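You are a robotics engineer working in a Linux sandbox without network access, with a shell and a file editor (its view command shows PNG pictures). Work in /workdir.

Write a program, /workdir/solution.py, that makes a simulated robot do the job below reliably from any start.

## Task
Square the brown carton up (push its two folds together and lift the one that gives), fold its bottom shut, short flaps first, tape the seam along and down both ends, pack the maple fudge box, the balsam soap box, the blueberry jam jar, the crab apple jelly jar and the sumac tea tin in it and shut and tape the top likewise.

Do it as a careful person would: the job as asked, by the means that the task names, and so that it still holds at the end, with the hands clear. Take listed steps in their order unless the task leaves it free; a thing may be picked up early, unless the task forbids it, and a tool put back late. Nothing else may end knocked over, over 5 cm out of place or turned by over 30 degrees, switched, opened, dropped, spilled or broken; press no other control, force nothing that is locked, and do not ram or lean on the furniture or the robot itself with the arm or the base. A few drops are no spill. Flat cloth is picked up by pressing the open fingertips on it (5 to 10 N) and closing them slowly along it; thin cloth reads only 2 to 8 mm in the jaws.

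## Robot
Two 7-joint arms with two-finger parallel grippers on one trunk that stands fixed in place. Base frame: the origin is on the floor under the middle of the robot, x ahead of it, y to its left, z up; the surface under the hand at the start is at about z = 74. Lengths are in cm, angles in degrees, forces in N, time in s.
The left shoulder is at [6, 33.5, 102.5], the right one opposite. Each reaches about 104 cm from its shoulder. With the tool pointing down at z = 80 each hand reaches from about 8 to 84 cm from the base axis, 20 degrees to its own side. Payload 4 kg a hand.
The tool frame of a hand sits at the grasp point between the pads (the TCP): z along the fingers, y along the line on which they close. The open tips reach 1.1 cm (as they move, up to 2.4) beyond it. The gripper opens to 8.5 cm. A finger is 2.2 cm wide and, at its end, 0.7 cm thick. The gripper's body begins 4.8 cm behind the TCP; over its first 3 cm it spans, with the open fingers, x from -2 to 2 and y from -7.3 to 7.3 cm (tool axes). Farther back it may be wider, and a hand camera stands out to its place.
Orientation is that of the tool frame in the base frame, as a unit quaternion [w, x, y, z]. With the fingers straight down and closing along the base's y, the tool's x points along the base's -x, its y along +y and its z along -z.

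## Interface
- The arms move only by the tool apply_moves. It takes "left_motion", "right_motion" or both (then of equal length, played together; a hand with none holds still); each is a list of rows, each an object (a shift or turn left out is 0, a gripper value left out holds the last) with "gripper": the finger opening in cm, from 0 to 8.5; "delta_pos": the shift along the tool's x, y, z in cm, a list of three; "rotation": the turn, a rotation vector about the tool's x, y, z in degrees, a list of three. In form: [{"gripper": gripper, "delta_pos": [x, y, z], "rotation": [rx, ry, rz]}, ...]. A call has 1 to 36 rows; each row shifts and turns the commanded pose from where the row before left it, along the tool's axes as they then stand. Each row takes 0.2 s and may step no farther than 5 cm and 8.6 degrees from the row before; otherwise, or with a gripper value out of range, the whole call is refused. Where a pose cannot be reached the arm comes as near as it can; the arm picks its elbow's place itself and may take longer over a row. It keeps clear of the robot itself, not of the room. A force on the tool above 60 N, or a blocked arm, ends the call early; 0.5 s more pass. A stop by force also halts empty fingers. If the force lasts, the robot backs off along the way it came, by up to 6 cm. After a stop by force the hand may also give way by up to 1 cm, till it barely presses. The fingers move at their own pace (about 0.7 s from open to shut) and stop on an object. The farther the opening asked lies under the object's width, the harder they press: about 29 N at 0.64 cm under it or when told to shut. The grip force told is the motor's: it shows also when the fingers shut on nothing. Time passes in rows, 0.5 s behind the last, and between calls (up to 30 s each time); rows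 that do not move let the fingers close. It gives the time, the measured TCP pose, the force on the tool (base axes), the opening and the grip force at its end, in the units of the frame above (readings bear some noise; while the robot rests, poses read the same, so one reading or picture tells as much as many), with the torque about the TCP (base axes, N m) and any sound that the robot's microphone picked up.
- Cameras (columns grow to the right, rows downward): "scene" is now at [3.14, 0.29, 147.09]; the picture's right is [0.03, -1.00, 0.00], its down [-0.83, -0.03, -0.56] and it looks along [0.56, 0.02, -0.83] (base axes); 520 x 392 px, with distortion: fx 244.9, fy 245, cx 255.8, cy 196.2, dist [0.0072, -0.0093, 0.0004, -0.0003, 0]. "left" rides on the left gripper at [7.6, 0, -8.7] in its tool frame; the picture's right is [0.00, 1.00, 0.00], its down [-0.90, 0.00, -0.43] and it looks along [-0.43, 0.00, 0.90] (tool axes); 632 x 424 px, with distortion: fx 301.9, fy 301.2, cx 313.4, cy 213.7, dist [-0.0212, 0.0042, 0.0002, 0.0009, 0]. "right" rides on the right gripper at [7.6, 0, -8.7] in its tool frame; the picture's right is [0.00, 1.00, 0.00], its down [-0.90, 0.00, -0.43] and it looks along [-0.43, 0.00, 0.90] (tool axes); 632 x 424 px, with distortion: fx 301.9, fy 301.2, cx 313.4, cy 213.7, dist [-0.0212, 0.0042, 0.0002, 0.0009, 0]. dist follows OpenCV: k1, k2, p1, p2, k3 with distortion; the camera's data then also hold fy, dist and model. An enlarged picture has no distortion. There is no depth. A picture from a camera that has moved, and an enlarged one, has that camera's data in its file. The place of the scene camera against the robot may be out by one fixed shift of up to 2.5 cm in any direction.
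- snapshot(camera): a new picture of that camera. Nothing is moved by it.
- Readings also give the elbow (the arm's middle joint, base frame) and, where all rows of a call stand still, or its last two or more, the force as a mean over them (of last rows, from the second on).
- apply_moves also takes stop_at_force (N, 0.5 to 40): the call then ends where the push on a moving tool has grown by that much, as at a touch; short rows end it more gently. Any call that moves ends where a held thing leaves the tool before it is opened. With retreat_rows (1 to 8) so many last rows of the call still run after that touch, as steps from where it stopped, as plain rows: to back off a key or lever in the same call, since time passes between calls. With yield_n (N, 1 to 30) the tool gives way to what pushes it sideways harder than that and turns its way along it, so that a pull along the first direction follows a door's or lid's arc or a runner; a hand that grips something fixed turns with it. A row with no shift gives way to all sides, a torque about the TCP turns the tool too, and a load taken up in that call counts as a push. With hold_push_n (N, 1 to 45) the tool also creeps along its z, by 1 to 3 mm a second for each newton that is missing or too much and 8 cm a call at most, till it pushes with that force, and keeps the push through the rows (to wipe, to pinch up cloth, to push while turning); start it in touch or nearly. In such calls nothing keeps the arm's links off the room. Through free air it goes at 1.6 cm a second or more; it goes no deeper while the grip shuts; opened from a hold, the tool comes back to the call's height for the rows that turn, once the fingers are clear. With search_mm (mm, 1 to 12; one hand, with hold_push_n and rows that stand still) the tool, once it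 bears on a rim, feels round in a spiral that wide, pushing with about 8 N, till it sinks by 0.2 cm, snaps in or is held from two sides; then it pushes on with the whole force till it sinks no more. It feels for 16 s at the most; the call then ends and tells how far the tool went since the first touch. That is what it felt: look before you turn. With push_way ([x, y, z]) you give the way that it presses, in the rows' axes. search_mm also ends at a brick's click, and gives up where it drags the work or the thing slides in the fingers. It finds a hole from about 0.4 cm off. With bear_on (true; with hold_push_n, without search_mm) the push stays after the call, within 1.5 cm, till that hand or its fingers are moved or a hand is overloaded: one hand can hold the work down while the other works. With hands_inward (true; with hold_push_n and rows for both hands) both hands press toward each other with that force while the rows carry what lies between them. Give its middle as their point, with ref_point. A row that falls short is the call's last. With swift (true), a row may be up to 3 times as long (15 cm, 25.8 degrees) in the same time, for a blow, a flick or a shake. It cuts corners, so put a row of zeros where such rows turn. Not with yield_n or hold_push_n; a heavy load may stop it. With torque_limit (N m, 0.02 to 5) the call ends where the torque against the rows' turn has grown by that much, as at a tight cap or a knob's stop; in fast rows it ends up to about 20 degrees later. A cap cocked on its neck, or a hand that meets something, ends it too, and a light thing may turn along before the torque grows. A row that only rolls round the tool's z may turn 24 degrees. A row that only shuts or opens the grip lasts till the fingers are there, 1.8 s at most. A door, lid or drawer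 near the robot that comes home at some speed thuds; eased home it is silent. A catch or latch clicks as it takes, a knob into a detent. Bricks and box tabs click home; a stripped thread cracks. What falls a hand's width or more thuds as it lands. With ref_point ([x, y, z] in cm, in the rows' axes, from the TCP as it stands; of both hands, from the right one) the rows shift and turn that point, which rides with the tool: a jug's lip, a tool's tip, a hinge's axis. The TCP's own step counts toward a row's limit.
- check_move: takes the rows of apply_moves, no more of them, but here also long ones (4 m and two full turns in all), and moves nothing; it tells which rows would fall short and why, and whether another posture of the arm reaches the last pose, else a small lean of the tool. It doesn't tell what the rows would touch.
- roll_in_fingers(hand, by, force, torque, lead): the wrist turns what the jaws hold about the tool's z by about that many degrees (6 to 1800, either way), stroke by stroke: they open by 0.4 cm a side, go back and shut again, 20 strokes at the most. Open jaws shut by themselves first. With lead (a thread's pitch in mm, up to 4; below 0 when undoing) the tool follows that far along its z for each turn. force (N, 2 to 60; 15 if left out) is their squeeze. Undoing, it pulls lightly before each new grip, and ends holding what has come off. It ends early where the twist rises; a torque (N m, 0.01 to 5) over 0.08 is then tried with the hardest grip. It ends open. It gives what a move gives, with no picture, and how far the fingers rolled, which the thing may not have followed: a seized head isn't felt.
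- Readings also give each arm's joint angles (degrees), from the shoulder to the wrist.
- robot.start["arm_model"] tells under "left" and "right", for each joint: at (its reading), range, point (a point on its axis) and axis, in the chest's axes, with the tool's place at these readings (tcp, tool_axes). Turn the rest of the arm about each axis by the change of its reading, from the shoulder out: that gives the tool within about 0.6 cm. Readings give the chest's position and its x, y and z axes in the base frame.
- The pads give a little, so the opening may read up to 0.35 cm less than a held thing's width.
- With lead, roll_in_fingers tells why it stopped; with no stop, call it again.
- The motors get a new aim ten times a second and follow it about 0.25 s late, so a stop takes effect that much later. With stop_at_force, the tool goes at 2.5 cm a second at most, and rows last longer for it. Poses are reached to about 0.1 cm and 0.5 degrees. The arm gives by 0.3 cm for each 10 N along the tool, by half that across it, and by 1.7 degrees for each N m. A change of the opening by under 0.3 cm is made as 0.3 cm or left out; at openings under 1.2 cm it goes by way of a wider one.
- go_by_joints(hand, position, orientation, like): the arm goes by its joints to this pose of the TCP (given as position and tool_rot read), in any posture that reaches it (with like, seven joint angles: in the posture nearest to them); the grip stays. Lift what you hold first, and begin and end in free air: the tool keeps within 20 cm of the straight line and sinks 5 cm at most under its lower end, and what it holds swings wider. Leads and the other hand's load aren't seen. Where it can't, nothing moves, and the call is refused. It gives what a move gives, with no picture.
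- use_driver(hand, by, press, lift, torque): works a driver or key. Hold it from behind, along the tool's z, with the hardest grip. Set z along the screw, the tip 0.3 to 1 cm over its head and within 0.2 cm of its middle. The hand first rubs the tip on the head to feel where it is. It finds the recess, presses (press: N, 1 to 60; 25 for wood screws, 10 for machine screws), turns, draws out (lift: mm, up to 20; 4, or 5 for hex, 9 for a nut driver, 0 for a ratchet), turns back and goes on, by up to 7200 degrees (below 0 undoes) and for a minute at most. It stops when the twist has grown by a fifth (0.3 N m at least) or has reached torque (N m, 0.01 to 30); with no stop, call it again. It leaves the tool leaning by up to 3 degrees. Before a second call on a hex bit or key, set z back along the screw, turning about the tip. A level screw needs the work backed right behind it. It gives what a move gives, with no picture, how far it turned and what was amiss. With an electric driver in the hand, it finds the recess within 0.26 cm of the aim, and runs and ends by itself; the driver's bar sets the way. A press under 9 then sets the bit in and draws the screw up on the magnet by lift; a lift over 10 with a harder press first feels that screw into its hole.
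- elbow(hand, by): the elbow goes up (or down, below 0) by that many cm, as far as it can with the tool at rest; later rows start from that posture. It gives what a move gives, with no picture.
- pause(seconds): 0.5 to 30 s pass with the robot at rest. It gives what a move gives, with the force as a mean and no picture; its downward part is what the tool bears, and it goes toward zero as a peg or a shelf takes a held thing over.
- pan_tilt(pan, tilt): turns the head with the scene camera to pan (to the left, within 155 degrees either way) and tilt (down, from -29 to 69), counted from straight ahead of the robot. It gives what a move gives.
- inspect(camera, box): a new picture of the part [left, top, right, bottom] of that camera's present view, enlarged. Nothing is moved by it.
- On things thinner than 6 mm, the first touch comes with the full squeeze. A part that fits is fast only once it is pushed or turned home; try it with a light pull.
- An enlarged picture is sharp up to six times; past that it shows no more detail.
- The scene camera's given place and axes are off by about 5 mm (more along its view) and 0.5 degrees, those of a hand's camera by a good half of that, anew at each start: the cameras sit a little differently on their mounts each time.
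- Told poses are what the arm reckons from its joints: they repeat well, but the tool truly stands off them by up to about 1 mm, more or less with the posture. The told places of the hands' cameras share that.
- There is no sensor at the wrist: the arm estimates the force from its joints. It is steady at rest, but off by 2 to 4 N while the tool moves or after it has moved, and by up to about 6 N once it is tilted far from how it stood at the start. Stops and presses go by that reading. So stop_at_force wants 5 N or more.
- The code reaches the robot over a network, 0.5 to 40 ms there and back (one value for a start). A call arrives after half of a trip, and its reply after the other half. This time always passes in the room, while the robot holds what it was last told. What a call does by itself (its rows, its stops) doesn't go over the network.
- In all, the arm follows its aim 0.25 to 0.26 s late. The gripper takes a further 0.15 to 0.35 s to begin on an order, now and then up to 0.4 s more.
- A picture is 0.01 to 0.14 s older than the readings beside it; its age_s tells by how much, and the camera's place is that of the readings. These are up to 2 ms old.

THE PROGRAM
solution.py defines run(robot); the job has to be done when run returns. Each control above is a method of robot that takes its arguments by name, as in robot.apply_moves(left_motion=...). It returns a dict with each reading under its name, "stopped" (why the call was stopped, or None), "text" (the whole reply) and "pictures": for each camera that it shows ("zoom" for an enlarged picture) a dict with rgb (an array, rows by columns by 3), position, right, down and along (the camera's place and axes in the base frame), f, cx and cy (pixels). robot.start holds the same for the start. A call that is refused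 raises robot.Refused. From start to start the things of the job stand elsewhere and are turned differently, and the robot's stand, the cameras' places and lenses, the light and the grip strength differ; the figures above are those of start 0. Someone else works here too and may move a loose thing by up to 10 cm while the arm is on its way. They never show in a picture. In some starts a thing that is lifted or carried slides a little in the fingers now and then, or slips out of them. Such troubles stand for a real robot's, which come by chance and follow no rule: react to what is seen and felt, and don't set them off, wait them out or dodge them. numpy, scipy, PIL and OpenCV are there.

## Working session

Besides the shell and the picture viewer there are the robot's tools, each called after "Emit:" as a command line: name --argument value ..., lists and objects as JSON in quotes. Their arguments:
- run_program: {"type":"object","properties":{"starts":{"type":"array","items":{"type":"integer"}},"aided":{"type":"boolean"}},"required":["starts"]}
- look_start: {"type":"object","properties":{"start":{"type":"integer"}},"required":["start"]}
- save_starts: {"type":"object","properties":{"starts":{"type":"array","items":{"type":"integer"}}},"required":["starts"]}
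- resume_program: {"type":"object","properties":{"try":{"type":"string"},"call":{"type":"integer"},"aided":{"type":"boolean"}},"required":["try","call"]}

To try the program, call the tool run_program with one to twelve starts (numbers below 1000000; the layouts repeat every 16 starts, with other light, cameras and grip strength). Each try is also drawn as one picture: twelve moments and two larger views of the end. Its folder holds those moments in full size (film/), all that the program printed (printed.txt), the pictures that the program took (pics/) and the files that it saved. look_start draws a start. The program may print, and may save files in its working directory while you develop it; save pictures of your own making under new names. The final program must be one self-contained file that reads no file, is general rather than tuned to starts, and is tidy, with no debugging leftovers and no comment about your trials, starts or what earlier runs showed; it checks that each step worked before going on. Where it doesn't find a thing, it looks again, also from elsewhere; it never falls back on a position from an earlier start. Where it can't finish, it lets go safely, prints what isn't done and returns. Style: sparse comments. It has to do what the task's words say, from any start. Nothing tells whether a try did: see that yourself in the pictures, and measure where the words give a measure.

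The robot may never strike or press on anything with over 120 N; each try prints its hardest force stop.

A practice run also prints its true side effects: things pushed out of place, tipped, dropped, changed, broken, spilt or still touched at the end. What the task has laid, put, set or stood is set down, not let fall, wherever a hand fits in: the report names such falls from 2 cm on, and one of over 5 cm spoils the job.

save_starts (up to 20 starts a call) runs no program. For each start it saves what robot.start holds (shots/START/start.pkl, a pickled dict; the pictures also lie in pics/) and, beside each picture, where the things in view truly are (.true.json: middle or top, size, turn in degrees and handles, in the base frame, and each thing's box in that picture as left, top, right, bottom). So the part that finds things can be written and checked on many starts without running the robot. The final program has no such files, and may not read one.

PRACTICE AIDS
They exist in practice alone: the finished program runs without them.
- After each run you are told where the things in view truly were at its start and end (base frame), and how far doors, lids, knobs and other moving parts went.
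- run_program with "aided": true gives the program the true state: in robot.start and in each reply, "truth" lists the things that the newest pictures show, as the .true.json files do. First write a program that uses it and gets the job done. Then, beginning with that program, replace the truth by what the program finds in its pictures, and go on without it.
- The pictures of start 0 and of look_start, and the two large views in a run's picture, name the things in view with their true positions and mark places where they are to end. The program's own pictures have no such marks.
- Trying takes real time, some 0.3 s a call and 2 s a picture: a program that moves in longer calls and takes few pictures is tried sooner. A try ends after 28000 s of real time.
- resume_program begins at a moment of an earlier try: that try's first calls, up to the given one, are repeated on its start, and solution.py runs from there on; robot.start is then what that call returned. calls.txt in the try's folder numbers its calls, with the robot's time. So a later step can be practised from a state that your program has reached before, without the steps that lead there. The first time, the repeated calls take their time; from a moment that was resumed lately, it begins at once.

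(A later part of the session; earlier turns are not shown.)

Emit:
run_program --starts '[16,17,18,19,20,21,22,23,24,25,26,27]' --aided true

```text
start 16: the program ran to its end; ended at 8 s after 9 calls; force stops 0; side effects: none; picture: runs/044_start16/film.png
truly, at the start (base frame, cm): brown carton middle [59.2, -20.5, 74.2], turned -68.0 degrees; maple fudge box middle [45.0, 24.1, 75.7], turned 29.0 degrees; brown carton inside top [55.1, -22.1, 82.8], turned -68.0 degrees; balsam soap box middle [66.3, 4.1, 75.4], turned 119.0 degrees; blueberry jam jar middle [51.6, 7.7, 77.0], turned -66.0 degrees; crab apple jelly jar middle [38.9, 12.8, 77.0], turned 104.0 degrees; sumac tea tin middle [40.7, 0.3, 77.1], turned -105.0 degrees; brown carton back bottom flap middle [56.9, -39.7, 75.2], turned to 0.0 degrees (shut 90.0, open 0.0); brown carton front bottom flap middle [50.5, -24.0, 74.2], turned to 0.0 degrees (shut 90.0, open 0.0); brown carton back wall middle [65.6, -36.2, 75.2], turned to 178.0 degrees (shut 90.0, open 0.0); brown carton left bottom flap middle [49.6, -20.6, 74.9], turned to 0.0 degrees (shut 90.0, open 0.0); brown carton left wall middle [57.9, -17.2, 74.9], turned to 2.0 degrees (shut 90.0, open 0.0); brown carton back top flap middle [74.3, -32.7, 75.2], turned to 0.0 degrees (shut 90.0, open 0.0); red tape gun middle [61.6, -58.7, 76.9], turned 22.0 degrees; brown carton front top flap middle [67.9, -17.0, 74.2], turned to 0.0 degrees (shut 90.0, open 0.0); brown carton left top flap middle [66.3, -13.9, 74.9], turned to 0.0 degrees (shut 90.0, open 0.0)
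truly, at the end (base frame, cm): brown carton middle [59.2, -20.5, 74.2], turned -68.0 degrees; maple fudge box middle [45.0, 24.1, 75.7], turned 29.0 degrees; brown carton inside top [55.1, -22.1, 82.8], turned -68.0 degrees; balsam soap box middle [66.3, 4.1, 75.4], turned 119.0 degrees; blueberry jam jar middle [51.6, 7.7, 77.0], turned -66.0 degrees; crab apple jelly jar middle [38.9, 12.8, 77.0], turned 104.0 degrees; sumac tea tin middle [40.7, 0.3, 77.1], turned -105.0 degrees; brown carton back bottom flap middle [56.9, -39.7, 75.2], turned to 0.0 degrees (shut 90.0, open 0.0); brown carton right bottom flap middle [58.5, -42.9, 74.5], turned to -0.0 degrees (shut 90.0, open 0.0); brown carton front bottom flap middle [50.5, -24.0, 74.2], turned to 0.0 degrees (shut 90.0, open 0.0); brown carton left bottom flap middle [49.6, -20.6, 74.9], turned to 0.0 degrees (shut 90.0, open 0.0); red tape gun middle [61.6, -58.7, 76.9], turned 22.0 degrees; brown carton back wall middle [65.6, -36.2, 75.2], turned to 178.0 degrees (shut 90.0, open 0.0)
truly, parts that move: brown carton back bottom flap turns from 90 (shut) to 0 (open) degrees: 0 at the start, 0 to 0 on the way, 0 at the end; brown carton front bottom flap turns from 90 (shut) to 0 (open) degrees: 0 at the start, 0 to 0 on the way, 0 at the end; brown carton back wall turns from 90 (shut) to 0 (open) degrees: 178 at the start, 178 to 178 on the way, 178 at the end; brown carton left bottom flap turns from 90 (shut) to 0 (open) degrees: 0 at the start, 0 to 0 on the way, 0 at the end; brown carton left wall turns from 90 (shut) to 0 (open) degrees: 2 at the start, 2 to 2 on the way, 2 at the end; brown carton back top flap turns from 90 (shut) to 0 (open) degrees: 0 at the start, 0 to 0 on the way, 0 at the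 end; brown carton front top flap turns from 90 (shut) to 0 (open) degrees: 0 at the start, 0 to 0 on the way, 0 at the end; brown carton left top flap turns from 90 (shut) to 0 (open) degrees: 0 at the start, 0 to 0 on the way, 0 at the end
done; calls 9 cpu 0

start 17: the program ran to its end; ended at 9 s after 10 calls; force stops 0; side effects: none; picture: runs/044_start17/film.png
truly, at the start (base frame, cm): brown carton middle [37.0, -24.5, 74.2], turned -90.0 degrees; maple fudge box middle [46.1, -1.5, 75.7], turned -1.0 degrees; brown carton inside top [32.5, -24.5, 82.8], turned -90.0 degrees; balsam soap box middle [27.5, 14.9, 75.4], turned 148.0 degrees; blueberry jam jar middle [20.6, -5.4, 77.0], turned -84.0 degrees; crab apple jelly jar middle [31.6, -7.5, 77.0], turned 72.0 degrees; sumac tea tin middle [53.8, -10.6, 77.1], turned -91.0 degrees; brown carton back wall middle [37.0, -41.5, 75.2], turned to 178.0 degrees (shut 90.0, open 0.0); brown carton back top flap middle [46.4, -41.5, 75.2], turned to 0.0 degrees (shut 90.0, open 0.0); brown carton back bottom flap middle [27.6, -41.5, 75.2], turned to 0.0 degrees (shut 90.0, open 0.0); red tape gun middle [38.8, -67.8, 76.9], turned 5.0 degrees; brown carton front top flap middle [46.4, -24.5, 74.2], turned to 0.0 degrees (shut 90.0, open 0.0); brown carton left top flap middle [46.0, -21.0, 74.9], turned to 0.0 degrees (shut 90.0, open 0.0); brown carton left wall middle [37.0, -21.0, 74.9], turned to 2.0 degrees (shut 90.0, open 0.0)
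truly, at the end (base frame, cm): brown carton middle [37.0, -24.5, 74.2], turned -90.0 degrees; maple fudge box middle [46.1, -1.5, 75.7], turned -1.0 degrees; brown carton inside top [32.5, -24.5, 82.8], turned -90.0 degrees; balsam soap box middle [27.5, 14.9, 75.4], turned 148.0 degrees; blueberry jam jar middle [20.6, -5.4, 77.0], turned -84.0 degrees; crab apple jelly jar middle [31.6, -7.5, 77.0], turned 72.0 degrees; sumac tea tin middle [53.8, -10.6, 77.1], turned -91.0 degrees; brown carton back wall middle [37.0, -41.5, 75.2], turned to 178.0 degrees (shut 90.0, open 0.0); brown carton back bottom flap middle [27.6, -41.5, 75.2], turned to 0.0 degrees (shut 90.0, open 0.0); brown carton back top flap middle [46.4, -41.5, 75.2], turned to 0.0 degrees (shut 90.0, open 0.0); red tape gun middle [38.8, -67.8, 76.9], turned 5.0 degrees; brown carton front bottom flap middle [27.6, -24.5, 74.2], turned to 0.0 degrees (shut 90.0, open 0.0); brown carton left wall middle [37.0, -21.0, 74.9], turned to 2.0 degrees (shut 90.0, open 0.0); brown carton front top flap middle [46.4, -24.5, 74.2], turned to 0.0 degrees (shut 90.0, open 0.0); brown carton left bottom flap middle [28.0, -21.0, 74.9], turned to 0.0 degrees (shut 90.0, open 0.0); brown carton left top flap middle [46.0, -21.0, 74.9], turned to 0.0 degrees (shut 90.0, open 0.0)
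truly, parts that move: brown carton back wall turns from 90 (shut) to 0 (open) degrees: 178 at the start, 178 to 178 on the way, 178 at the end; brown carton back top flap turns from 90 (shut) to 0 (open) degrees: 0 at the start, 0 to 0 on the way, 0 at the end; brown carton back bottom flap turns from 90 (shut) to 0 (open) degrees: 0 at the start, 0 to 0 on the way, 0 at the end; brown carton front top flap turns from 90 (shut) to 0 (open) degrees: 0 at the start, 0 to 0 on the way, 0 at the end; brown carton left top flap turns from 90 (shut) to 0 (open) degrees: 0 at the start, 0 to 0 on the way, 0 at the end; brown carton left wall turns from 90 (shut) to 0 (open) degrees: 2 at the start, 2 to 2 on the way, 2 at the end; brown carton front bottom flap turns from 90 (shut) to 0 (open) degrees: 0 at the start, 0 to 0 on the way, 0 at the end; brown carton left bottom flap turns from 90 (shut) to 0 (open) degrees: 0 at the start, 0 to 0 on the way, 0 at the end
done; calls 10 cpu 1

start 18: the program ran to its end; ended at 9 s after 9 calls; force stops 0; side effects: none; picture: runs/044_start18/film.png
truly, at the start (base frame, cm): brown carton middle [52.0, -4.5, 74.2], turned -90.0 degrees; maple fudge box middle [53.7, 31.5, 75.7], turned -145.0 degrees; brown carton inside top [47.5, -4.5, 82.8], turned -90.0 degrees; balsam soap box middle [61.5, 12.7, 75.4], turned 171.0 degrees; blueberry jam jar middle [43.8, 32.8, 77.0], turned -3.0 degrees; crab apple jelly jar middle [42.2, 18.6, 77.0], turned 61.0 degrees; sumac tea tin middle [72.5, 20.4, 77.1], turned 93.0 degrees; brown carton back wall middle [52.0, -21.5, 75.2], turned to 178.0 degrees (shut 90.0, open 0.0); brown carton back top flap middle [61.4, -21.5, 75.2], turned to 0.0 degrees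 (shut 90.0, open 0.0); brown carton back bottom flap middle [42.6, -21.5, 75.2], turned to 0.0 degrees (shut 90.0, open 0.0); brown carton left wall middle [52.0, -1.0, 74.9], turned to 2.0 degrees (shut 90.0, open 0.0); brown carton front top flap middle [61.4, -4.5, 74.2], turned to 0.0 degrees (shut 90.0, open 0.0); brown carton front bottom flap middle [42.6, -4.5, 74.2], turned to 0.0 degrees (shut 90.0, open 0.0); brown carton left top flap middle [61.0, -1.0, 74.9], turned to 0.0 degrees (shut 90.0, open 0.0); brown carton left bottom flap middle [43.0, -1.0, 74.9], turned to 0.0 degrees (shut 90.0, open 0.0); red tape gun middle [53.8, -47.8, 76.9], turned 5.0 degrees
truly, at the end (base frame, cm): brown carton middle [52.0, -4.5, 74.2], turned -90.0 degrees; maple fudge box middle [53.7, 31.5, 75.7], turned -145.0 degrees; brown carton inside top [47.5, -4.5, 82.8], turned -90.0 degrees; balsam soap box middle [61.5, 12.7, 75.4], turned 171.0 degrees; blueberry jam jar middle [43.8, 32.8, 77.0], turned -3.0 degrees; crab apple jelly jar middle [42.2, 18.6, 77.0], turned 61.0 degrees; sumac tea tin middle [72.5, 20.4, 77.1], turned 93.0 degrees; red tape gun middle [53.8, -47.8, 76.9], turned 5.0 degrees; brown carton right bottom flap middle [43.0, -25.0, 74.5], turned to -0.0 degrees (shut 90.0, open 0.0); brown carton back bottom flap middle [42.6, -21.5, 75.2], turned to 0.0 degrees (shut 90.0, open 0.0); brown carton right wall middle [52.0, -25.0, 74.5], turned to 2.0 degrees (shut 90.0, open 0.0); brown carton back wall middle [52.0, -21.5, 75.2], turned to 178.0 degrees (shut 90.0, open 0.0); brown carton right top flap middle [61.0, -25.0, 74.5], turned to -0.0 degrees (shut 90.0, open 0.0)
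truly, parts that move: brown carton back wall turns from 90 (shut) to 0 (open) degrees: 178 at the start, 178 to 178 on the way, 178 at the end; brown carton back top flap turns from 90 (shut) to 0 (open) degrees: 0 at the start, 0 to 0 on the way, 0 at the end; brown carton back bottom flap turns from 90 (shut) to 0 (open) degrees: 0 at the start, 0 to 0 on the way, 0 at the end; brown carton left wall turns from 90 (shut) to 0 (open) degrees: 2 at the start, 2 to 2 on the way, 2 at the end; brown carton front top flap turns from 90 (shut) to 0 (open) degrees: 0 at the start, 0 to 0 on the way, 0 at the end; brown carton front bottom flap turns from 90 (shut) to 0 (open) degrees: 0 at the start, 0 to 0 on the way, 0 at the end; brown carton left top flap turns from 90 (shut) to 0 (open) degrees: 0 at the start, 0 to 0 on the way, 0 at the end; brown carton left bottom flap turns from 90 (shut) to 0 (open) degrees: 0 at the start, 0 to 0 on the way, 0 at the end
done; calls 9 cpu 1

start 19: the program ran to its end; ended at 9 s after 9 calls; force stops 0; side effects: none; picture: runs/044_start19/film.png
truly, at the start (base frame, cm): brown carton middle [42.2, -8.8, 74.2], turned -82.0 degrees; maple fudge box middle [35.2, 29.4, 75.7], turned -59.0 degrees; brown carton inside top [37.8, -9.4, 82.8], turned -82.0 degrees; balsam soap box middle [60.0, 11.5, 75.4], turned -168.0 degrees; blueberry jam jar middle [24.1, 19.0, 77.0], turned -79.0 degrees; crab apple jelly jar middle [47.2, 17.9, 77.0], turned 51.0 degrees; sumac tea tin middle [34.3, 16.7, 77.1], turned -160.0 degrees; brown carton left wall middle [41.8, -5.3, 74.9], turned to 2.0 degrees (shut 90.0, open 0.0); brown carton left top flap middle [50.7, -4.1, 74.9], turned to 0.0 degrees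 (shut 90.0, open 0.0); brown carton front top flap middle [51.5, -7.5, 74.2], turned to 0.0 degrees (shut 90.0, open 0.0); brown carton back wall middle [44.5, -25.6, 75.2], turned to 178.0 degrees (shut 90.0, open 0.0); brown carton left bottom flap middle [32.9, -6.5, 74.9], turned to 0.0 degrees (shut 90.0, open 0.0); brown carton front bottom flap middle [32.9, -10.0, 74.2], turned to 0.0 degrees (shut 90.0, open 0.0); brown carton back top flap middle [53.8, -24.4, 75.2], turned to 0.0 degrees (shut 90.0, open 0.0); brown carton back bottom flap middle [35.2, -26.9, 75.2], turned to 0.0 degrees (shut 90.0, open 0.0); carton leaflet middle [80.1, -13.8, 87.3], turned -94.0 degrees
truly, at the end (base frame, cm): brown carton middle [42.2, -8.8, 74.2], turned -82.0 degrees; maple fudge box middle [35.2, 29.4, 75.7], turned -59.0 degrees; brown carton inside top [37.8, -9.4, 82.8], turned -82.0 degrees; balsam soap box middle [60.0, 11.5, 75.4], turned -168.0 degrees; blueberry jam jar middle [24.1, 19.0, 77.0], turned -79.0 degrees; crab apple jelly jar middle [47.2, 17.9, 77.0], turned 51.0 degrees; sumac tea tin middle [34.3, 16.7, 77.1], turned -160.0 degrees; brown carton right bottom flap middle [36.0, -30.3, 74.5], turned to -0.0 degrees (shut 90.0, open 0.0); red tape gun middle [49.5, -50.9, 76.9], turned -7.0 degrees; brown carton back bottom flap middle [35.2, -26.9, 75.2], turned to 0.0 degrees (shut 90.0, open 0.0); brown carton right wall middle [45.0, -29.1, 74.5], turned to 2.0 degrees (shut 90.0, open 0.0); brown carton back wall middle [44.5, -25.6, 75.2], turned to 178.0 degrees (shut 90.0, open 0.0); brown carton back top flap middle [53.8, -24.4, 75.2], turned to 0.0 degrees (shut 90.0, open 0.0)
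truly, parts that move: brown carton left wall turns from 90 (shut) to 0 (open) degrees: 2 at the start, 2 to 2 on the way, 2 at the end; brown carton left top flap turns from 90 (shut) to 0 (open) degrees: 0 at the start, 0 to 0 on the way, 0 at the end; brown carton front top flap turns from 90 (shut) to 0 (open) degrees: 0 at the start, 0 to 0 on the way, 0 at the end; brown carton back wall turns from 90 (shut) to 0 (open) degrees: 178 at the start, 178 to 178 on the way, 178 at the end; brown carton left bottom flap turns from 90 (shut) to 0 (open) degrees: 0 at the start, 0 to 0 on the way, 0 at the end; brown carton front bottom flap turns from 90 (shut) to 0 (open) degrees: 0 at the start, 0 to 0 on the way, 0 at the end; brown carton back top flap turns from 90 (shut) to 0 (open) degrees: 0 at the start, 0 to 0 on the way, 0 at the end; brown carton back bottom flap turns from 90 (shut) to 0 (open) degrees: 0 at the start, 0 to 0 on the way, 0 at the end
done; calls 9 cpu 1

start 20: the program ran to its end; ended at 9 s after 9 calls; force stops 0; side effects: none; picture: runs/044_start20/film.png
truly, at the start (base frame, cm): brown carton middle [38.1, -19.8, 74.2], turned -96.0 degrees; maple fudge box middle [46.0, 13.7, 75.7], turned -22.0 degrees; brown carton inside top [33.7, -19.3, 82.8], turned -96.0 degrees; balsam soap box middle [57.5, 1.7, 75.4], turned -158.0 degrees; blueberry jam jar middle [35.3, 0.0, 77.0], turned 162.0 degrees; crab apple jelly jar middle [34.8, 19.5, 77.0], turned -158.0 degrees; sumac tea tin middle [43.9, -0.2, 77.1], turned -43.0 degrees; brown carton back top flap middle [45.8, -37.6, 75.2], turned to 0.0 degrees (shut 90.0, open 0.0); brown carton left top flap middle [47.4, -17.2, 74.9], turned to 0.0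 degrees (shut 90.0, open 0.0); brown carton back wall middle [36.5, -36.7, 75.2], turned to 178.0 degrees (shut 90.0, open 0.0); brown carton front top flap middle [47.5, -20.7, 74.2], turned to 0.0 degrees (shut 90.0, open 0.0); brown carton left wall middle [38.5, -16.3, 74.9], turned to 2.0 degrees (shut 90.0, open 0.0); brown carton back bottom flap middle [27.1, -35.8, 75.2], turned to 0.0 degrees (shut 90.0, open 0.0); brown carton front bottom flap middle [28.8, -18.9, 74.2], turned to 0.0 degrees (shut 90.0, open 0.0); brown carton left bottom flap middle [29.5, -15.4, 74.9], turned to 0.0 degrees (shut 90.0, open 0.0); red tape gun middle [47.8, -60.0, 76.9], turned 13.0 degrees
truly, at the end (base frame, cm): brown carton middle [38.1, -19.8, 74.2], turned -96.0 degrees; maple fudge box middle [46.0, 13.7, 75.7], turned -22.0 degrees; brown carton inside top [33.7, -19.3, 82.8], turned -96.0 degrees; balsam soap box middle [57.5, 1.7, 75.4], turned -158.0 degrees; blueberry jam jar middle [35.3, 0.0, 77.0], turned 162.0 degrees; crab apple jelly jar middle [34.8, 19.5, 77.0], turned -158.0 degrees; sumac tea tin middle [43.9, -0.2, 77.1], turned -43.0 degrees; brown carton back wall middle [36.5, -36.7, 75.2], turned to 178.0 degrees (shut 90.0, open 0.0); brown carton back bottom flap middle [27.1, -35.8, 75.2], turned to 0.0 degrees (shut 90.0, open 0.0); brown carton back top flap middle [45.8, -37.6, 75.2], turned to 0.0 degrees (shut 90.0, open 0.0); red tape gun middle [47.8, -60.0, 76.9], turned 13.0 degrees; brown carton front bottom flap middle [28.8, -18.9, 74.2], turned to 0.0 degrees (shut 90.0, open 0.0); brown carton front top flap middle [47.5, -20.7, 74.2], turned to 0.0 degrees (shut 90.0, open 0.0); brown carton left wall middle [38.5, -16.3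, 74.9], turned to 2.0 degrees (shut 90.0, open 0.0); brown carton left bottom flap middle [29.5, -15.4, 74.9], turned to 0.0 degrees (shut 90.0, open 0.0); brown carton left top flap middle [47.4, -17.2, 74.9], turned to 0.0 degrees (shut 90.0, open 0.0)
truly, parts that move: brown carton back top flap turns from 90 (shut) to 0 (open) degrees: 0 at the start, 0 to 0 on the way, 0 at the end; brown carton left top flap turns from 90 (shut) to 0 (open) degrees: 0 at the start, 0 to 0 on the way, 0 at the end; brown carton back wall turns from 90 (shut) to 0 (open) degrees: 178 at the start, 178 to 178 on the way, 178 at the end; brown carton front top flap turns from 90 (shut) to 0 (open) degrees: 0 at the start, 0 to 0 on the way, 0 at the end; brown carton left wall turns from 90 (shut) to 0 (open) degrees: 2 at the start, 2 to 2 on the way, 2 at the end; brown carton back bottom flap turns from 90 (shut) to 0 (open) degrees: 0 at the start, 0 to 0 on the way, 0 at the end; brown carton front bottom flap turns from 90 (shut) to 0 (open) degrees: 0 at the start, 0 to 0 on the way, 0 at the end; brown carton left bottom flap turns from 90 (shut) to 0 (open) degrees: 0 at the start, 0 to 0 on the way, 0 at the end
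done; calls 9 cpu 1

start 21: the program ran to its end; ended at 11 s after 10 calls; force stops 0; side effects: none; picture: runs/044_start21/film.png
truly, at the start (base frame, cm): brown carton middle [41.7, -10.0, 74.2], turned -83.0 degrees; maple fudge box middle [57.3, 29.1, 75.7], turned 145.0 degrees; brown carton inside top [37.3, -10.5, 82.8], turned -83.0 degrees; balsam soap box middle [64.9, -1.4, 75.4], turned -159.0 degrees; blueberry jam jar middle [41.0, 12.5, 77.0], turned 54.0 degrees; crab apple jelly jar middle [36.1, 25.8, 77.0], turned -113.0 degrees; sumac tea tin middle [57.5, 17.0, 77.1], turned -21.0 degrees; brown carton back top flap middle [53.0, -25.8, 75.2], turned to 0.0 degrees (shut 90.0, open 0.0); brown carton front top flap middle [51.1, -8.9, 74.2], turned to 0.0 degrees (shut 90.0, open 0.0); brown carton back wall middle [43.7, -26.9, 75.2], turned to 178.0 degrees (shut 90.0, open 0.0); brown carton left top flap middle [50.3, -5.5, 74.9], turned to 0.0 degrees (shut 90.0, open 0.0); brown carton left wall middle [41.3, -6.5, 74.9], turned to 2.0 degrees (shut 90.0, open 0.0); brown carton back bottom flap middle [34.4, -27.9, 75.2], turned to 0.0 degrees (shut 90.0, open 0.0); brown carton front bottom flap middle [32.4, -11.1, 74.2], turned to 0.0 degrees (shut 90.0, open 0.0); brown carton left bottom flap middle [32.4, -7.5, 74.9], turned to 0.0 degrees (shut 90.0, open 0.0); carton leaflet middle [86.8, -11.2, 87.3], turned -99.0 degrees
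truly, at the end (base frame, cm): brown carton middle [41.7, -10.0, 74.2], turned -83.0 degrees; maple fudge box middle [57.3, 29.1, 75.7], turned 145.0 degrees; brown carton inside top [37.3, -10.5, 82.8], turned -83.0 degrees; balsam soap box middle [64.9, -1.4, 75.4], turned -159.0 degrees; blueberry jam jar middle [41.0, 12.5, 77.0], turned 54.0 degrees; crab apple jelly jar middle [36.1, 25.8, 77.0], turned -113.0 degrees; sumac tea tin middle [57.5, 17.0, 77.1], turned -21.0 degrees; brown carton right bottom flap middle [35.2, -31.4, 74.5], turned to -0.0 degrees (shut 90.0, open 0.0); brown carton back bottom flap middle [34.4, -27.9, 75.2], turned to 0.0 degrees (shut 90.0, open 0.0); brown carton back wall middle [43.7, -26.9, 75.2], turned to 178.0 degrees (shut 90.0, open 0.0); red tape gun middle [57.7, -48.1, 76.9], turned -11.0 degrees; brown carton back top flap middle [53.0, -25.8, 75.2], turned to 0.0 degrees (shut 90.0, open 0.0); brown carton front bottom flap middle [32.4, -11.1, 74.2], turned to 0.0 degrees (shut 90.0, open 0.0)
truly, parts that move: brown carton back top flap turns from 90 (shut) to 0 (open) degrees: 0 at the start, 0 to 0 on the way, 0 at the end; brown carton front top flap turns from 90 (shut) to 0 (open) degrees: 0 at the start, 0 to 0 on the way, 0 at the end; brown carton back wall turns from 90 (shut) to 0 (open) degrees: 178 at the start, 178 to 178 on the way, 178 at the end; brown carton left top flap turns from 90 (shut) to 0 (open) degrees: 0 at the start, 0 to 0 on the way, 0 at the end; brown carton left wall turns from 90 (shut) to 0 (open) degrees: 2 at the start, 2 to 2 on the way, 2 at the end; brown carton back bottom flap turns from 90 (shut) to 0 (open) degrees: 0 at the start, 0 to 0 on the way, 0 at the end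; brown carton front bottom flap turns from 90 (shut) to 0 (open) degrees: 0 at the start, 0 to 0 on the way, 0 at the end; brown carton left bottom flap turns from 90 (shut) to 0 (open) degrees: 0 at the start, 0 to 0 on the way, 0 at the end
done; calls 10 cpu 1

start 22: the program ran to its end; ended at 9 s after 9 calls; force stops 0; side effects: none; picture: runs/044_start22/film.png
truly, at the start (base frame, cm): brown carton middle [52.0, -3.5, 74.2], turned -109.0 degrees; maple fudge box middle [45.2, 27.1, 75.7], turned 107.0 degrees; brown carton inside top [47.8, -2.1, 82.8], turned -109.0 degrees; balsam soap box middle [57.8, 15.6, 75.4], turned 133.0 degrees; blueberry jam jar middle [47.3, 15.2, 77.0], turned 153.0 degrees; crab apple jelly jar middle [37.6, 32.1, 77.0], turned -179.0 degrees; sumac tea tin middle [58.0, 25.9, 77.1], turned 27.0 degrees; brown carton back wall middle [46.6, -19.6, 75.2], turned to 178.0 degrees (shut 90.0, open 0.0); brown carton back bottom flap middle [37.7, -16.6, 75.2], turned to 0.0 degrees (shut 90.0, open 0.0); brown carton front bottom flap middle [43.1, -0.5, 74.2], turned to 0.0 degrees (shut 90.0, open 0.0); brown carton left bottom flap middle [44.6, 2.7, 74.9], turned to 0.0 degrees (shut 90.0, open 0.0); brown carton left wall middle [53.2, -0.2, 74.9], turned to 2.0 degrees (shut 90.0, open 0.0); brown carton back top flap middle [55.5, -22.6, 75.2], turned to 0.0 degrees (shut 90.0, open 0.0); brown carton front top flap middle [60.9, -6.5, 74.2], turned to 0.0 degrees (shut 90.0, open 0.0); brown carton left top flap middle [61.7, -3.0, 74.9], turned to 0.0 degrees (shut 90.0, open 0.0)
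truly, at the end (base frame, cm): brown carton middle [52.0, -3.5, 74.2], turned -109.0 degrees; maple fudge box middle [45.2, 27.1, 75.7], turned 107.0 degrees; brown carton inside top [47.8, -2.1, 82.8], turned -109.0 degrees; balsam soap box middle [57.8, 15.6, 75.4], turned 133.0 degrees; blueberry jam jar middle [47.3, 15.2, 77.0], turned 153.0 degrees; crab apple jelly jar middle [37.6, 32.1, 77.0], turned -179.0 degrees; sumac tea tin middle [58.0, 25.9, 77.1], turned 27.0 degrees; red tape gun middle [49.4, -51.2, 76.9], turned 5.0 degrees; brown carton right wall middle [45.5, -22.9, 74.5], turned to 2.0 degrees (shut 90.0, open 0.0); brown carton right bottom flap middle [37.0, -20.1, 74.5], turned to -0.0 degrees (shut 90.0, open 0.0); brown carton back wall middle [46.6, -19.6, 75.2], turned to 178.0 degrees (shut 90.0, open 0.0); brown carton right top flap middle [54.0, -25.8, 74.5], turned to -0.0 degrees (shut 90.0, open 0.0); brown carton back bottom flap middle [37.7, -16.6, 75.2], turned to 0.0 degrees (shut 90.0, open 0.0); brown carton back top flap middle [55.5, -22.6, 75.2], turned to 0.0 degrees (shut 90.0, open 0.0)
truly, parts that move: brown carton back wall turns from 90 (shut) to 0 (open) degrees: 178 at the start, 178 to 178 on the way, 178 at the end; brown carton back bottom flap turns from 90 (shut) to 0 (open) degrees: 0 at the start, 0 to 0 on the way, 0 at the end; brown carton front bottom flap turns from 90 (shut) to 0 (open) degrees: 0 at the start, 0 to 0 on the way, 0 at the end; brown carton left bottom flap turns from 90 (shut) to 0 (open) degrees: 0 at the start, 0 to 0 on the way, 0 at the end; brown carton left wall turns from 90 (shut) to 0 (open) degrees: 2 at the start, 2 to 2 on the way, 2 at the end; brown carton back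 top flap turns from 90 (shut) to 0 (open) degrees: 0 at the start, 0 to 0 on the way, 0 at the end; brown carton front top flap turns from 90 (shut) to 0 (open) degrees: 0 at the start, 0 to 0 on the way, 0 at the end; brown carton left top flap turns from 90 (shut) to 0 (open) degrees: 0 at the start, 0 to 0 on the way, 0 at the end
done; calls 9 cpu 0

start 23: the program ran to its end; ended at 11 s after 10 calls; force stops 0; side effects: none; picture: runs/044_start23/film.png
truly, at the start (base frame, cm): brown carton middle [42.0, -9.5, 74.2], turned -90.0 degrees; maple fudge box middle [49.1, 7.8, 75.7], turned -24.0 degrees; brown carton inside top [37.5, -9.5, 82.8], turned -90.0 degrees; balsam soap box middle [48.7, 28.8, 75.4], turned -76.0 degrees; blueberry jam jar middle [61.5, 16.0, 77.0], turned -51.0 degrees; crab apple jelly jar middle [28.8, 28.1, 77.0], turned 13.0 degrees; sumac tea tin middle [28.4, 7.9, 77.1], turned -94.0 degrees; brown carton back top flap middle [51.4, -26.5, 75.2], turned to 0.0 degrees (shut 90.0, open 0.0); brown carton front top flap middle [51.4, -9.5, 74.2], turned to 0.0 degrees (shut 90.0, open 0.0); brown carton back wall middle [42.0, -26.5, 75.2], turned to 178.0 degrees (shut 90.0, open 0.0); brown carton left top flap middle [51.0, -6.0, 74.9], turned to 0.0 degrees (shut 90.0, open 0.0); brown carton left wall middle [42.0, -6.0, 74.9], turned to 2.0 degrees (shut 90.0, open 0.0); brown carton back bottom flap middle [32.6, -26.5, 75.2], turned to 0.0 degrees (shut 90.0, open 0.0); brown carton front bottom flap middle [32.6, -9.5, 74.2], turned to 0.0 degrees (shut 90.0, open 0.0); brown carton left bottom flap middle [33.0, -6.0, 74.9], turned to 0.0 degrees (shut 90.0, open 0.0); carton leaflet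 middle [82.9, -18.0, 87.3], turned -90.0 degrees
truly, at the end (base frame, cm): brown carton middle [42.0, -9.5, 74.2], turned -90.0 degrees; maple fudge box middle [49.1, 7.8, 75.7], turned -24.0 degrees; brown carton inside top [37.5, -9.5, 82.8], turned -90.0 degrees; balsam soap box middle [48.7, 28.8, 75.4], turned -76.0 degrees; blueberry jam jar middle [61.5, 16.0, 77.0], turned -51.0 degrees; crab apple jelly jar middle [28.8, 28.1, 77.0], turned 13.0 degrees; sumac tea tin middle [28.4, 7.9, 77.1], turned -94.0 degrees; red tape gun middle [43.8, -52.8, 76.9], turned 5.0 degrees; brown carton right bottom flap middle [33.0, -30.0, 74.5], turned to -0.0 degrees (shut 90.0, open 0.0); brown carton right wall middle [42.0, -30.0, 74.5], turned to 2.0 degrees (shut 90.0, open 0.0); brown carton back bottom flap middle [32.6, -26.5, 75.2], turned to 0.0 degrees (shut 90.0, open 0.0); brown carton back wall middle [42.0, -26.5, 75.2], turned to 178.0 degrees (shut 90.0, open 0.0); brown carton right top flap middle [51.0, -30.0, 74.5], turned to -0.0 degrees (shut 90.0, open 0.0); brown carton back top flap middle [51.4, -26.5, 75.2], turned to 0.0 degrees (shut 90.0, open 0.0)
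truly, parts that move: brown carton back top flap turns from 90 (shut) to 0 (open) degrees: 0 at the start, 0 to 0 on the way, 0 at the end; brown carton front top flap turns from 90 (shut) to 0 (open) degrees: 0 at the start, 0 to 0 on the way, 0 at the end; brown carton back wall turns from 90 (shut) to 0 (open) degrees: 178 at the start, 178 to 178 on the way, 178 at the end; brown carton left top flap turns from 90 (shut) to 0 (open) degrees: 0 at the start, 0 to 0 on the way, 0 at the end; brown carton left wall turns from 90 (shut) to 0 (open) degrees: 2 at the start, 2 to 2 on the way, 2 at the end; brown carton back bottom flap turns from 90 (shut) to 0 (open) degrees: 0 at the start, 0 to 0 on the way, 0 at the end; brown carton front bottom flap turns from 90 (shut) to 0 (open) degrees: 0 at the start, 0 to 0 on the way, 0 at the end; brown carton left bottom flap turns from 90 (shut) to 0 (open) degrees: 0 at the start, 0 to 0 on the way, 0 at the end
done; calls 10 cpu 1

start 24: the program ran to its end; ended at 10 s after 10 calls; force stops 0; side effects: none; picture: runs/044_start24/film.png
truly, at the start (base frame, cm): brown carton middle [34.2, -12.2, 74.2], turned -80.0 degrees; maple fudge box middle [51.1, 15.9, 75.7], turned -129.0 degrees; brown carton inside top [29.8, -13.0, 82.8], turned -80.0 degrees; balsam soap box middle [60.6, 2.6, 75.4], turned -82.0 degrees; blueberry jam jar middle [34.1, 8.7, 77.0], turned -43.0 degrees; crab apple jelly jar middle [24.6, 14.5, 77.0], turned 13.0 degrees; sumac tea tin middle [52.1, -1.5, 77.1], turned 65.0 degrees; brown carton back top flap middle [46.4, -27.3, 75.2], turned to 0.0 degrees (shut 90.0, open 0.0); brown carton back wall middle [37.2, -28.9, 75.2], turned to 178.0 degrees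 (shut 90.0, open 0.0); brown carton front top flap middle [43.4, -10.5, 74.2], turned to 0.0 degrees (shut 90.0, open 0.0); brown carton left top flap middle [42.4, -7.1, 74.9], turned to 0.0 degrees (shut 90.0, open 0.0); brown carton left wall middle [33.6, -8.7, 74.9], turned to 2.0 degrees (shut 90.0, open 0.0); brown carton back bottom flap middle [27.9, -30.6, 75.2], turned to 0.0 degrees (shut 90.0, open 0.0); carton leaflet middle [77.3, -35.6, 87.3], turned -96.0 degrees; brown carton front bottom flap middle [25.0, -13.8, 74.2], turned to 0.0 degrees (shut 90.0, open 0.0); brown carton left bottom flap middle [24.7, -10.3, 74.9], turned to 0.0 degrees (shut 90.0, open 0.0)
truly, at the end (base frame, cm): brown carton middle [34.2, -12.2, 74.2], turned -80.0 degrees; maple fudge box middle [51.1, 15.9, 75.7], turned -129.0 degrees; brown carton inside top [29.8, -13.0, 82.8], turned -80.0 degrees; balsam soap box middle [60.6, 2.6, 75.4], turned -82.0 degrees; blueberry jam jar middle [34.1, 8.7, 77.0], turned -43.0 degrees; crab apple jelly jar middle [24.6, 14.5, 77.0], turned 13.0 degrees; sumac tea tin middle [52.1, -1.5, 77.1], turned 65.0 degrees; brown carton right bottom flap middle [28.9, -33.9, 74.5], turned to -0.0 degrees (shut 90.0, open 0.0); red tape gun middle [37.2, -62.2, 76.9], turned 2.0 degrees; brown carton back bottom flap middle [27.9, -30.6, 75.2], turned to 0.0 degrees (shut 90.0, open 0.0); brown carton back wall middle [37.2, -28.9, 75.2], turned to 178.0 degrees (shut 90.0, open 0.0); brown carton back top flap middle [46.4, -27.3, 75.2], turned to 0.0 degrees (shut 90.0, open 0.0); brown carton front bottom flap middle [25.0, -13.8, 74.2], turned to 0.0 degrees (shut 90.0, open 0.0)
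truly, parts that move: brown carton back top flap turns from 90 (shut) to 0 (open) degrees: 0 at the start, 0 to 0 on the way, 0 at the end; brown carton back wall turns from 90 (shut) to 0 (open) degrees: 178 at the start, 178 to 178 on the way, 178 at the end; brown carton front top flap turns from 90 (shut) to 0 (open) degrees: 0 at the start, 0 to 0 on the way, 0 at the end; brown carton left top flap turns from 90 (shut) to 0 (open) degrees: 0 at the start, 0 to 0 on the way, 0 at the end; brown carton left wall turns from 90 (shut) to 0 (open) degrees: 2 at the start, 2 to 2 on the way, 2 at the end; brown carton back bottom flap turns from 90 (shut) to 0 (open) degrees: 0 at the start, 0 to 0 on the way, 0 at the end; brown carton front bottom flap turns from 90 (shut) to 0 (open) degrees: 0 at the start, 0 to 0 on the way, 0 at the end; brown carton left bottom flap turns from 90 (shut) to 0 (open) degrees: 0 at the start, 0 to 0 on the way, 0 at the end
done; calls 10 cpu 1

start 25: the program ran to its end; ended at 10 s after 10 calls; force stops 0; side effects: none; picture: runs/044_start25/film.png
truly, at the start (base frame, cm): brown carton middle [45.2, -5.9, 74.2], turned -97.0 degrees; maple fudge box middle [39.0, 21.6, 75.7], turned -175.0 degrees; brown carton inside top [40.7, -5.4, 82.8], turned -97.0 degrees; balsam soap box middle [46.8, 12.7, 75.4], turned -97.0 degrees; blueberry jam jar middle [25.6, 8.4, 77.0], turned 78.0 degrees; crab apple jelly jar middle [27.9, 23.1, 77.0], turned -141.0 degrees; sumac tea tin middle [58.6, 11.0, 77.1], turned -121.0 degrees; brown carton back wall middle [43.2, -22.8, 75.2], turned to 178.0 degrees (shut 90.0, open 0.0); brown carton back bottom flap middle [33.9, -21.7, 75.2], turned to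 0.0 degrees (shut 90.0, open 0.0); brown carton back top flap middle [52.5, -23.9, 75.2], turned to 0.0 degrees (shut 90.0, open 0.0); brown carton left wall middle [45.6, -2.5, 74.9], turned to 2.0 degrees (shut 90.0, open 0.0); brown carton front bottom flap middle [35.8, -4.8, 74.2], turned to 0.0 degrees (shut 90.0, open 0.0); brown carton left bottom flap middle [36.6, -1.4, 74.9], turned to 0.0 degrees (shut 90.0, open 0.0); brown carton front top flap middle [54.5, -7.0, 74.2], turned to 0.0 degrees (shut 90.0, open 0.0); brown carton left top flap middle [54.5, -3.5, 74.9], turned to 0.0 degrees (shut 90.0, open 0.0); carton leaflet middle [71.6, -18.0, 87.3], turned -106.0 degrees
truly, at the end (base frame, cm): brown carton middle [45.2, -5.9, 74.2], turned -97.0 degrees; maple fudge box middle [39.0, 21.6, 75.7], turned -175.0 degrees; brown carton inside top [40.7, -5.4, 82.8], turned -97.0 degrees; balsam soap box middle [46.8, 12.7, 75.4], turned -97.0 degrees; blueberry jam jar middle [25.6, 8.4, 77.0], turned 78.0 degrees; crab apple jelly jar middle [27.9, 23.1, 77.0], turned -141.0 degrees; sumac tea tin middle [58.6, 11.0, 77.1], turned -121.0 degrees; red tape gun middle [38.2, -42.1, 76.9], turned 8.0 degrees; brown carton right bottom flap middle [33.8, -25.3, 74.5], turned to -0.0 degrees (shut 90.0, open 0.0); brown carton right wall middle [42.8, -26.3, 74.5], turned to 2.0 degrees (shut 90.0, open 0.0); brown carton back bottom flap middle [33.9, -21.7, 75.2], turned to 0.0 degrees (shut 90.0, open 0.0); brown carton back wall middle [43.2, -22.8, 75.2], turned to 178.0 degrees (shut 90.0, open 0.0); brown carton right top flap middle [51.7, -27.4, 74.5], turned to -0.0 degrees (shut 90.0, open 0.0); brown carton back top flap middle [52.5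, -23.9, 75.2], turned to 0.0 degrees (shut 90.0, open 0.0)
truly, parts that move: brown carton back wall turns from 90 (shut) to 0 (open) degrees: 178 at the start, 178 to 178 on the way, 178 at the end; brown carton back bottom flap turns from 90 (shut) to 0 (open) degrees: 0 at the start, 0 to 0 on the way, 0 at the end; brown carton back top flap turns from 90 (shut) to 0 (open) degrees: 0 at the start, 0 to 0 on the way, 0 at the end; brown carton left wall turns from 90 (shut) to 0 (open) degrees: 2 at the start, 2 to 2 on the way, 2 at the end; brown carton front bottom flap turns from 90 (shut) to 0 (open) degrees: 0 at the start, 0 to 0 on the way, 0 at the end; brown carton left bottom flap turns from 90 (shut) to 0 (open) degrees: 0 at the start, 0 to 0 on the way, 0 at the end; brown carton front top flap turns from 90 (shut) to 0 (open) degrees: 0 at the start, 0 to 0 on the way, 0 at the end; brown carton left top flap turns from 90 (shut) to 0 (open) degrees: 0 at the start, 0 to 0 on the way, 0 at the end
done; calls 10 cpu 1

start 26: the program ran to its end; ended at 9 s after 9 calls; force stops 0; side effects: none; picture: runs/044_start26/film.png
truly, at the start (base frame, cm): brown carton middle [52.0, -19.5, 74.2], turned -90.0 degrees; maple fudge box middle [45.8, 15.6, 75.7], turned 119.0 degrees; brown carton inside top [47.5, -19.5, 82.8], turned -90.0 degrees; balsam soap box middle [62.2, 8.2, 75.4], turned -139.0 degrees; blueberry jam jar middle [40.0, -1.2, 77.0], turned -109.0 degrees; crab apple jelly jar middle [72.4, 4.5, 77.0], turned 136.0 degrees; sumac tea tin middle [52.9, -4.4, 77.1], turned -91.0 degrees; brown carton back bottom flap middle [42.6, -36.5, 75.2], turned to 0.0 degrees (shut 90.0, open 0.0); brown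 carton back wall middle [52.0, -36.5, 75.2], turned to 178.0 degrees (shut 90.0, open 0.0); brown carton front bottom flap middle [42.6, -19.5, 74.2], turned to 0.0 degrees (shut 90.0, open 0.0); brown carton left bottom flap middle [43.0, -16.0, 74.9], turned to 0.0 degrees (shut 90.0, open 0.0); brown carton left wall middle [52.0, -16.0, 74.9], turned to 2.0 degrees (shut 90.0, open 0.0); brown carton back top flap middle [61.4, -36.5, 75.2], turned to 0.0 degrees (shut 90.0, open 0.0); brown carton front top flap middle [61.4, -19.5, 74.2], turned to 0.0 degrees (shut 90.0, open 0.0); brown carton left top flap middle [61.0, -16.0, 74.9], turned to 0.0 degrees (shut 90.0, open 0.0)
truly, at the end (base frame, cm): brown carton middle [52.0, -19.5, 74.2], turned -90.0 degrees; maple fudge box middle [45.8, 15.6, 75.7], turned 119.0 degrees; brown carton inside top [47.5, -19.5, 82.8], turned -90.0 degrees; balsam soap box middle [62.2, 8.2, 75.4], turned -139.0 degrees; blueberry jam jar middle [40.0, -1.2, 77.0], turned -109.0 degrees; crab apple jelly jar middle [72.4, 4.5, 77.0], turned 136.0 degrees; sumac tea tin middle [52.9, -4.4, 77.1], turned -91.0 degrees; brown carton back bottom flap middle [42.6, -36.5, 75.2], turned to 0.0 degrees (shut 90.0, open 0.0); brown carton back wall middle [52.0, -36.5, 75.2], turned to 178.0 degrees (shut 90.0, open 0.0); red tape gun middle [53.8, -62.8, 76.9], turned 5.0 degrees; brown carton front bottom flap middle [42.6, -19.5, 74.2], turned to 0.0 degrees (shut 90.0, open 0.0); brown carton back top flap middle [61.4, -36.5, 75.2], turned to 0.0 degrees (shut 90.0, open 0.0); brown carton left bottom flap middle [43.0, -16.0, 74.9], turned to 0.0 degrees (shut 90.0, open 0.0); brown carton left wall middle [52.0, -16.0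, 74.9], turned to 2.0 degrees (shut 90.0, open 0.0)
truly, parts that move: brown carton back bottom flap turns from 90 (shut) to 0 (open) degrees: 0 at the start, 0 to 0 on the way, 0 at the end; brown carton back wall turns from 90 (shut) to 0 (open) degrees: 178 at the start, 178 to 178 on the way, 178 at the end; brown carton front bottom flap turns from 90 (shut) to 0 (open) degrees: 0 at the start, 0 to 0 on the way, 0 at the end; brown carton left bottom flap turns from 90 (shut) to 0 (open) degrees: 0 at the start, 0 to 0 on the way, 0 at the end; brown carton left wall turns from 90 (shut) to 0 (open) degrees: 2 at the start, 2 to 2 on the way, 2 at the end; brown carton back top flap turns from 90 (shut) to 0 (open) degrees: 0 at the start, 0 to 0 on the way, 0 at the end; brown carton front top flap turns from 90 (shut) to 0 (open) degrees: 0 at the start, 0 to 0 on the way, 0 at the end; brown carton left top flap turns from 90 (shut) to 0 (open) degrees: 0 at the start, 0 to 0 on the way, 0 at the end
done; calls 9 cpu 1

start 27: the program ran to its end; ended at 10 s after 9 calls; force stops 0; side effects: none; picture: runs/044_start27/film.png
truly, at the start (base frame, cm): brown carton middle [45.2, -2.1, 74.2], turned -93.0 degrees; maple fudge box middle [44.1, 25.0, 75.7], turned -27.0 degrees; brown carton inside top [40.8, -1.8, 82.8], turned -93.0 degrees; balsam soap box middle [29.6, 29.2, 75.4], turned -100.0 degrees; blueberry jam jar middle [51.3, 36.3, 77.0], turned 178.0 degrees; crab apple jelly jar middle [38.2, 16.5, 77.0], turned -103.0 degrees; sumac tea tin middle [64.6, 20.2, 77.1], turned 143.0 degrees; brown carton left wall middle [45.4, 1.5, 74.9], turned to 2.0 degrees (shut 90.0, open 0.0); brown carton back wall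 middle [44.5, -19.0, 75.2], turned to 178.0 degrees (shut 90.0, open 0.0); brown carton front top flap middle [54.6, -2.5, 74.2], turned to 0.0 degrees (shut 90.0, open 0.0); brown carton left top flap middle [54.4, 1.0, 74.9], turned to 0.0 degrees (shut 90.0, open 0.0); brown carton back top flap middle [53.8, -19.5, 75.2], turned to 0.0 degrees (shut 90.0, open 0.0); brown carton left bottom flap middle [36.4, 1.9, 74.9], turned to 0.0 degrees (shut 90.0, open 0.0); brown carton front bottom flap middle [35.9, -1.6, 74.2], turned to 0.0 degrees (shut 90.0, open 0.0); brown carton back bottom flap middle [35.1, -18.6, 75.2], turned to 0.0 degrees (shut 90.0, open 0.0); carton leaflet middle [77.6, -14.4, 87.3], turned -85.0 degrees
truly, at the end (base frame, cm): brown carton middle [45.2, -2.1, 74.2], turned -93.0 degrees; maple fudge box middle [44.1, 25.0, 75.7], turned -27.0 degrees; brown carton inside top [40.8, -1.8, 82.8], turned -93.0 degrees; balsam soap box middle [29.6, 29.2, 75.4], turned -100.0 degrees; blueberry jam jar middle [51.3, 36.3, 77.0], turned 178.0 degrees; crab apple jelly jar middle [38.2, 16.5, 77.0], turned -103.0 degrees; sumac tea tin middle [64.6, 20.2, 77.1], turned 143.0 degrees; red tape gun middle [47.1, -41.5, 76.9], turned -1.0 degrees; brown carton right bottom flap middle [35.3, -22.1, 74.5], turned to -0.0 degrees (shut 90.0, open 0.0); brown carton right wall middle [44.3, -22.6, 74.5], turned to 2.0 degrees (shut 90.0, open 0.0); brown carton back bottom flap middle [35.1, -18.6, 75.2], turned to 0.0 degrees (shut 90.0, open 0.0); brown carton back wall middle [44.5, -19.0, 75.2], turned to 178.0 degrees (shut 90.0, open 0.0); brown carton right top flap middle [53.3, -22.9, 74.5], turned to -0.0 degrees (shut 90.0, open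 0.0); brown carton back top flap middle [53.8, -19.5, 75.2], turned to 0.0 degrees (shut 90.0, open 0.0)
truly, parts that move: brown carton left wall turns from 90 (shut) to 0 (open) degrees: 2 at the start, 2 to 2 on the way, 2 at the end; brown carton back wall turns from 90 (shut) to 0 (open) degrees: 178 at the start, 178 to 178 on the way, 178 at the end; brown carton front top flap turns from 90 (shut) to 0 (open) degrees: 0 at the start, 0 to 0 on the way, 0 at the end; brown carton left top flap turns from 90 (shut) to 0 (open) degrees: 0 at the start, 0 to 0 on the way, 0 at the end; brown carton back top flap turns from 90 (shut) to 0 (open) degrees: 0 at the start, 0 to 0 on the way, 0 at the end; brown carton left bottom flap turns from 90 (shut) to 0 (open) degrees: 0 at the start, 0 to 0 on the way, 0 at the end; brown carton front bottom flap turns from 90 (shut) to 0 (open) degrees: 0 at the start, 0 to 0 on the way, 0 at the end; brown carton back bottom flap turns from 90 (shut) to 0 (open) degrees: 0 at the start, 0 to 0 on the way, 0 at the end
done; calls 9 cpu 1
```

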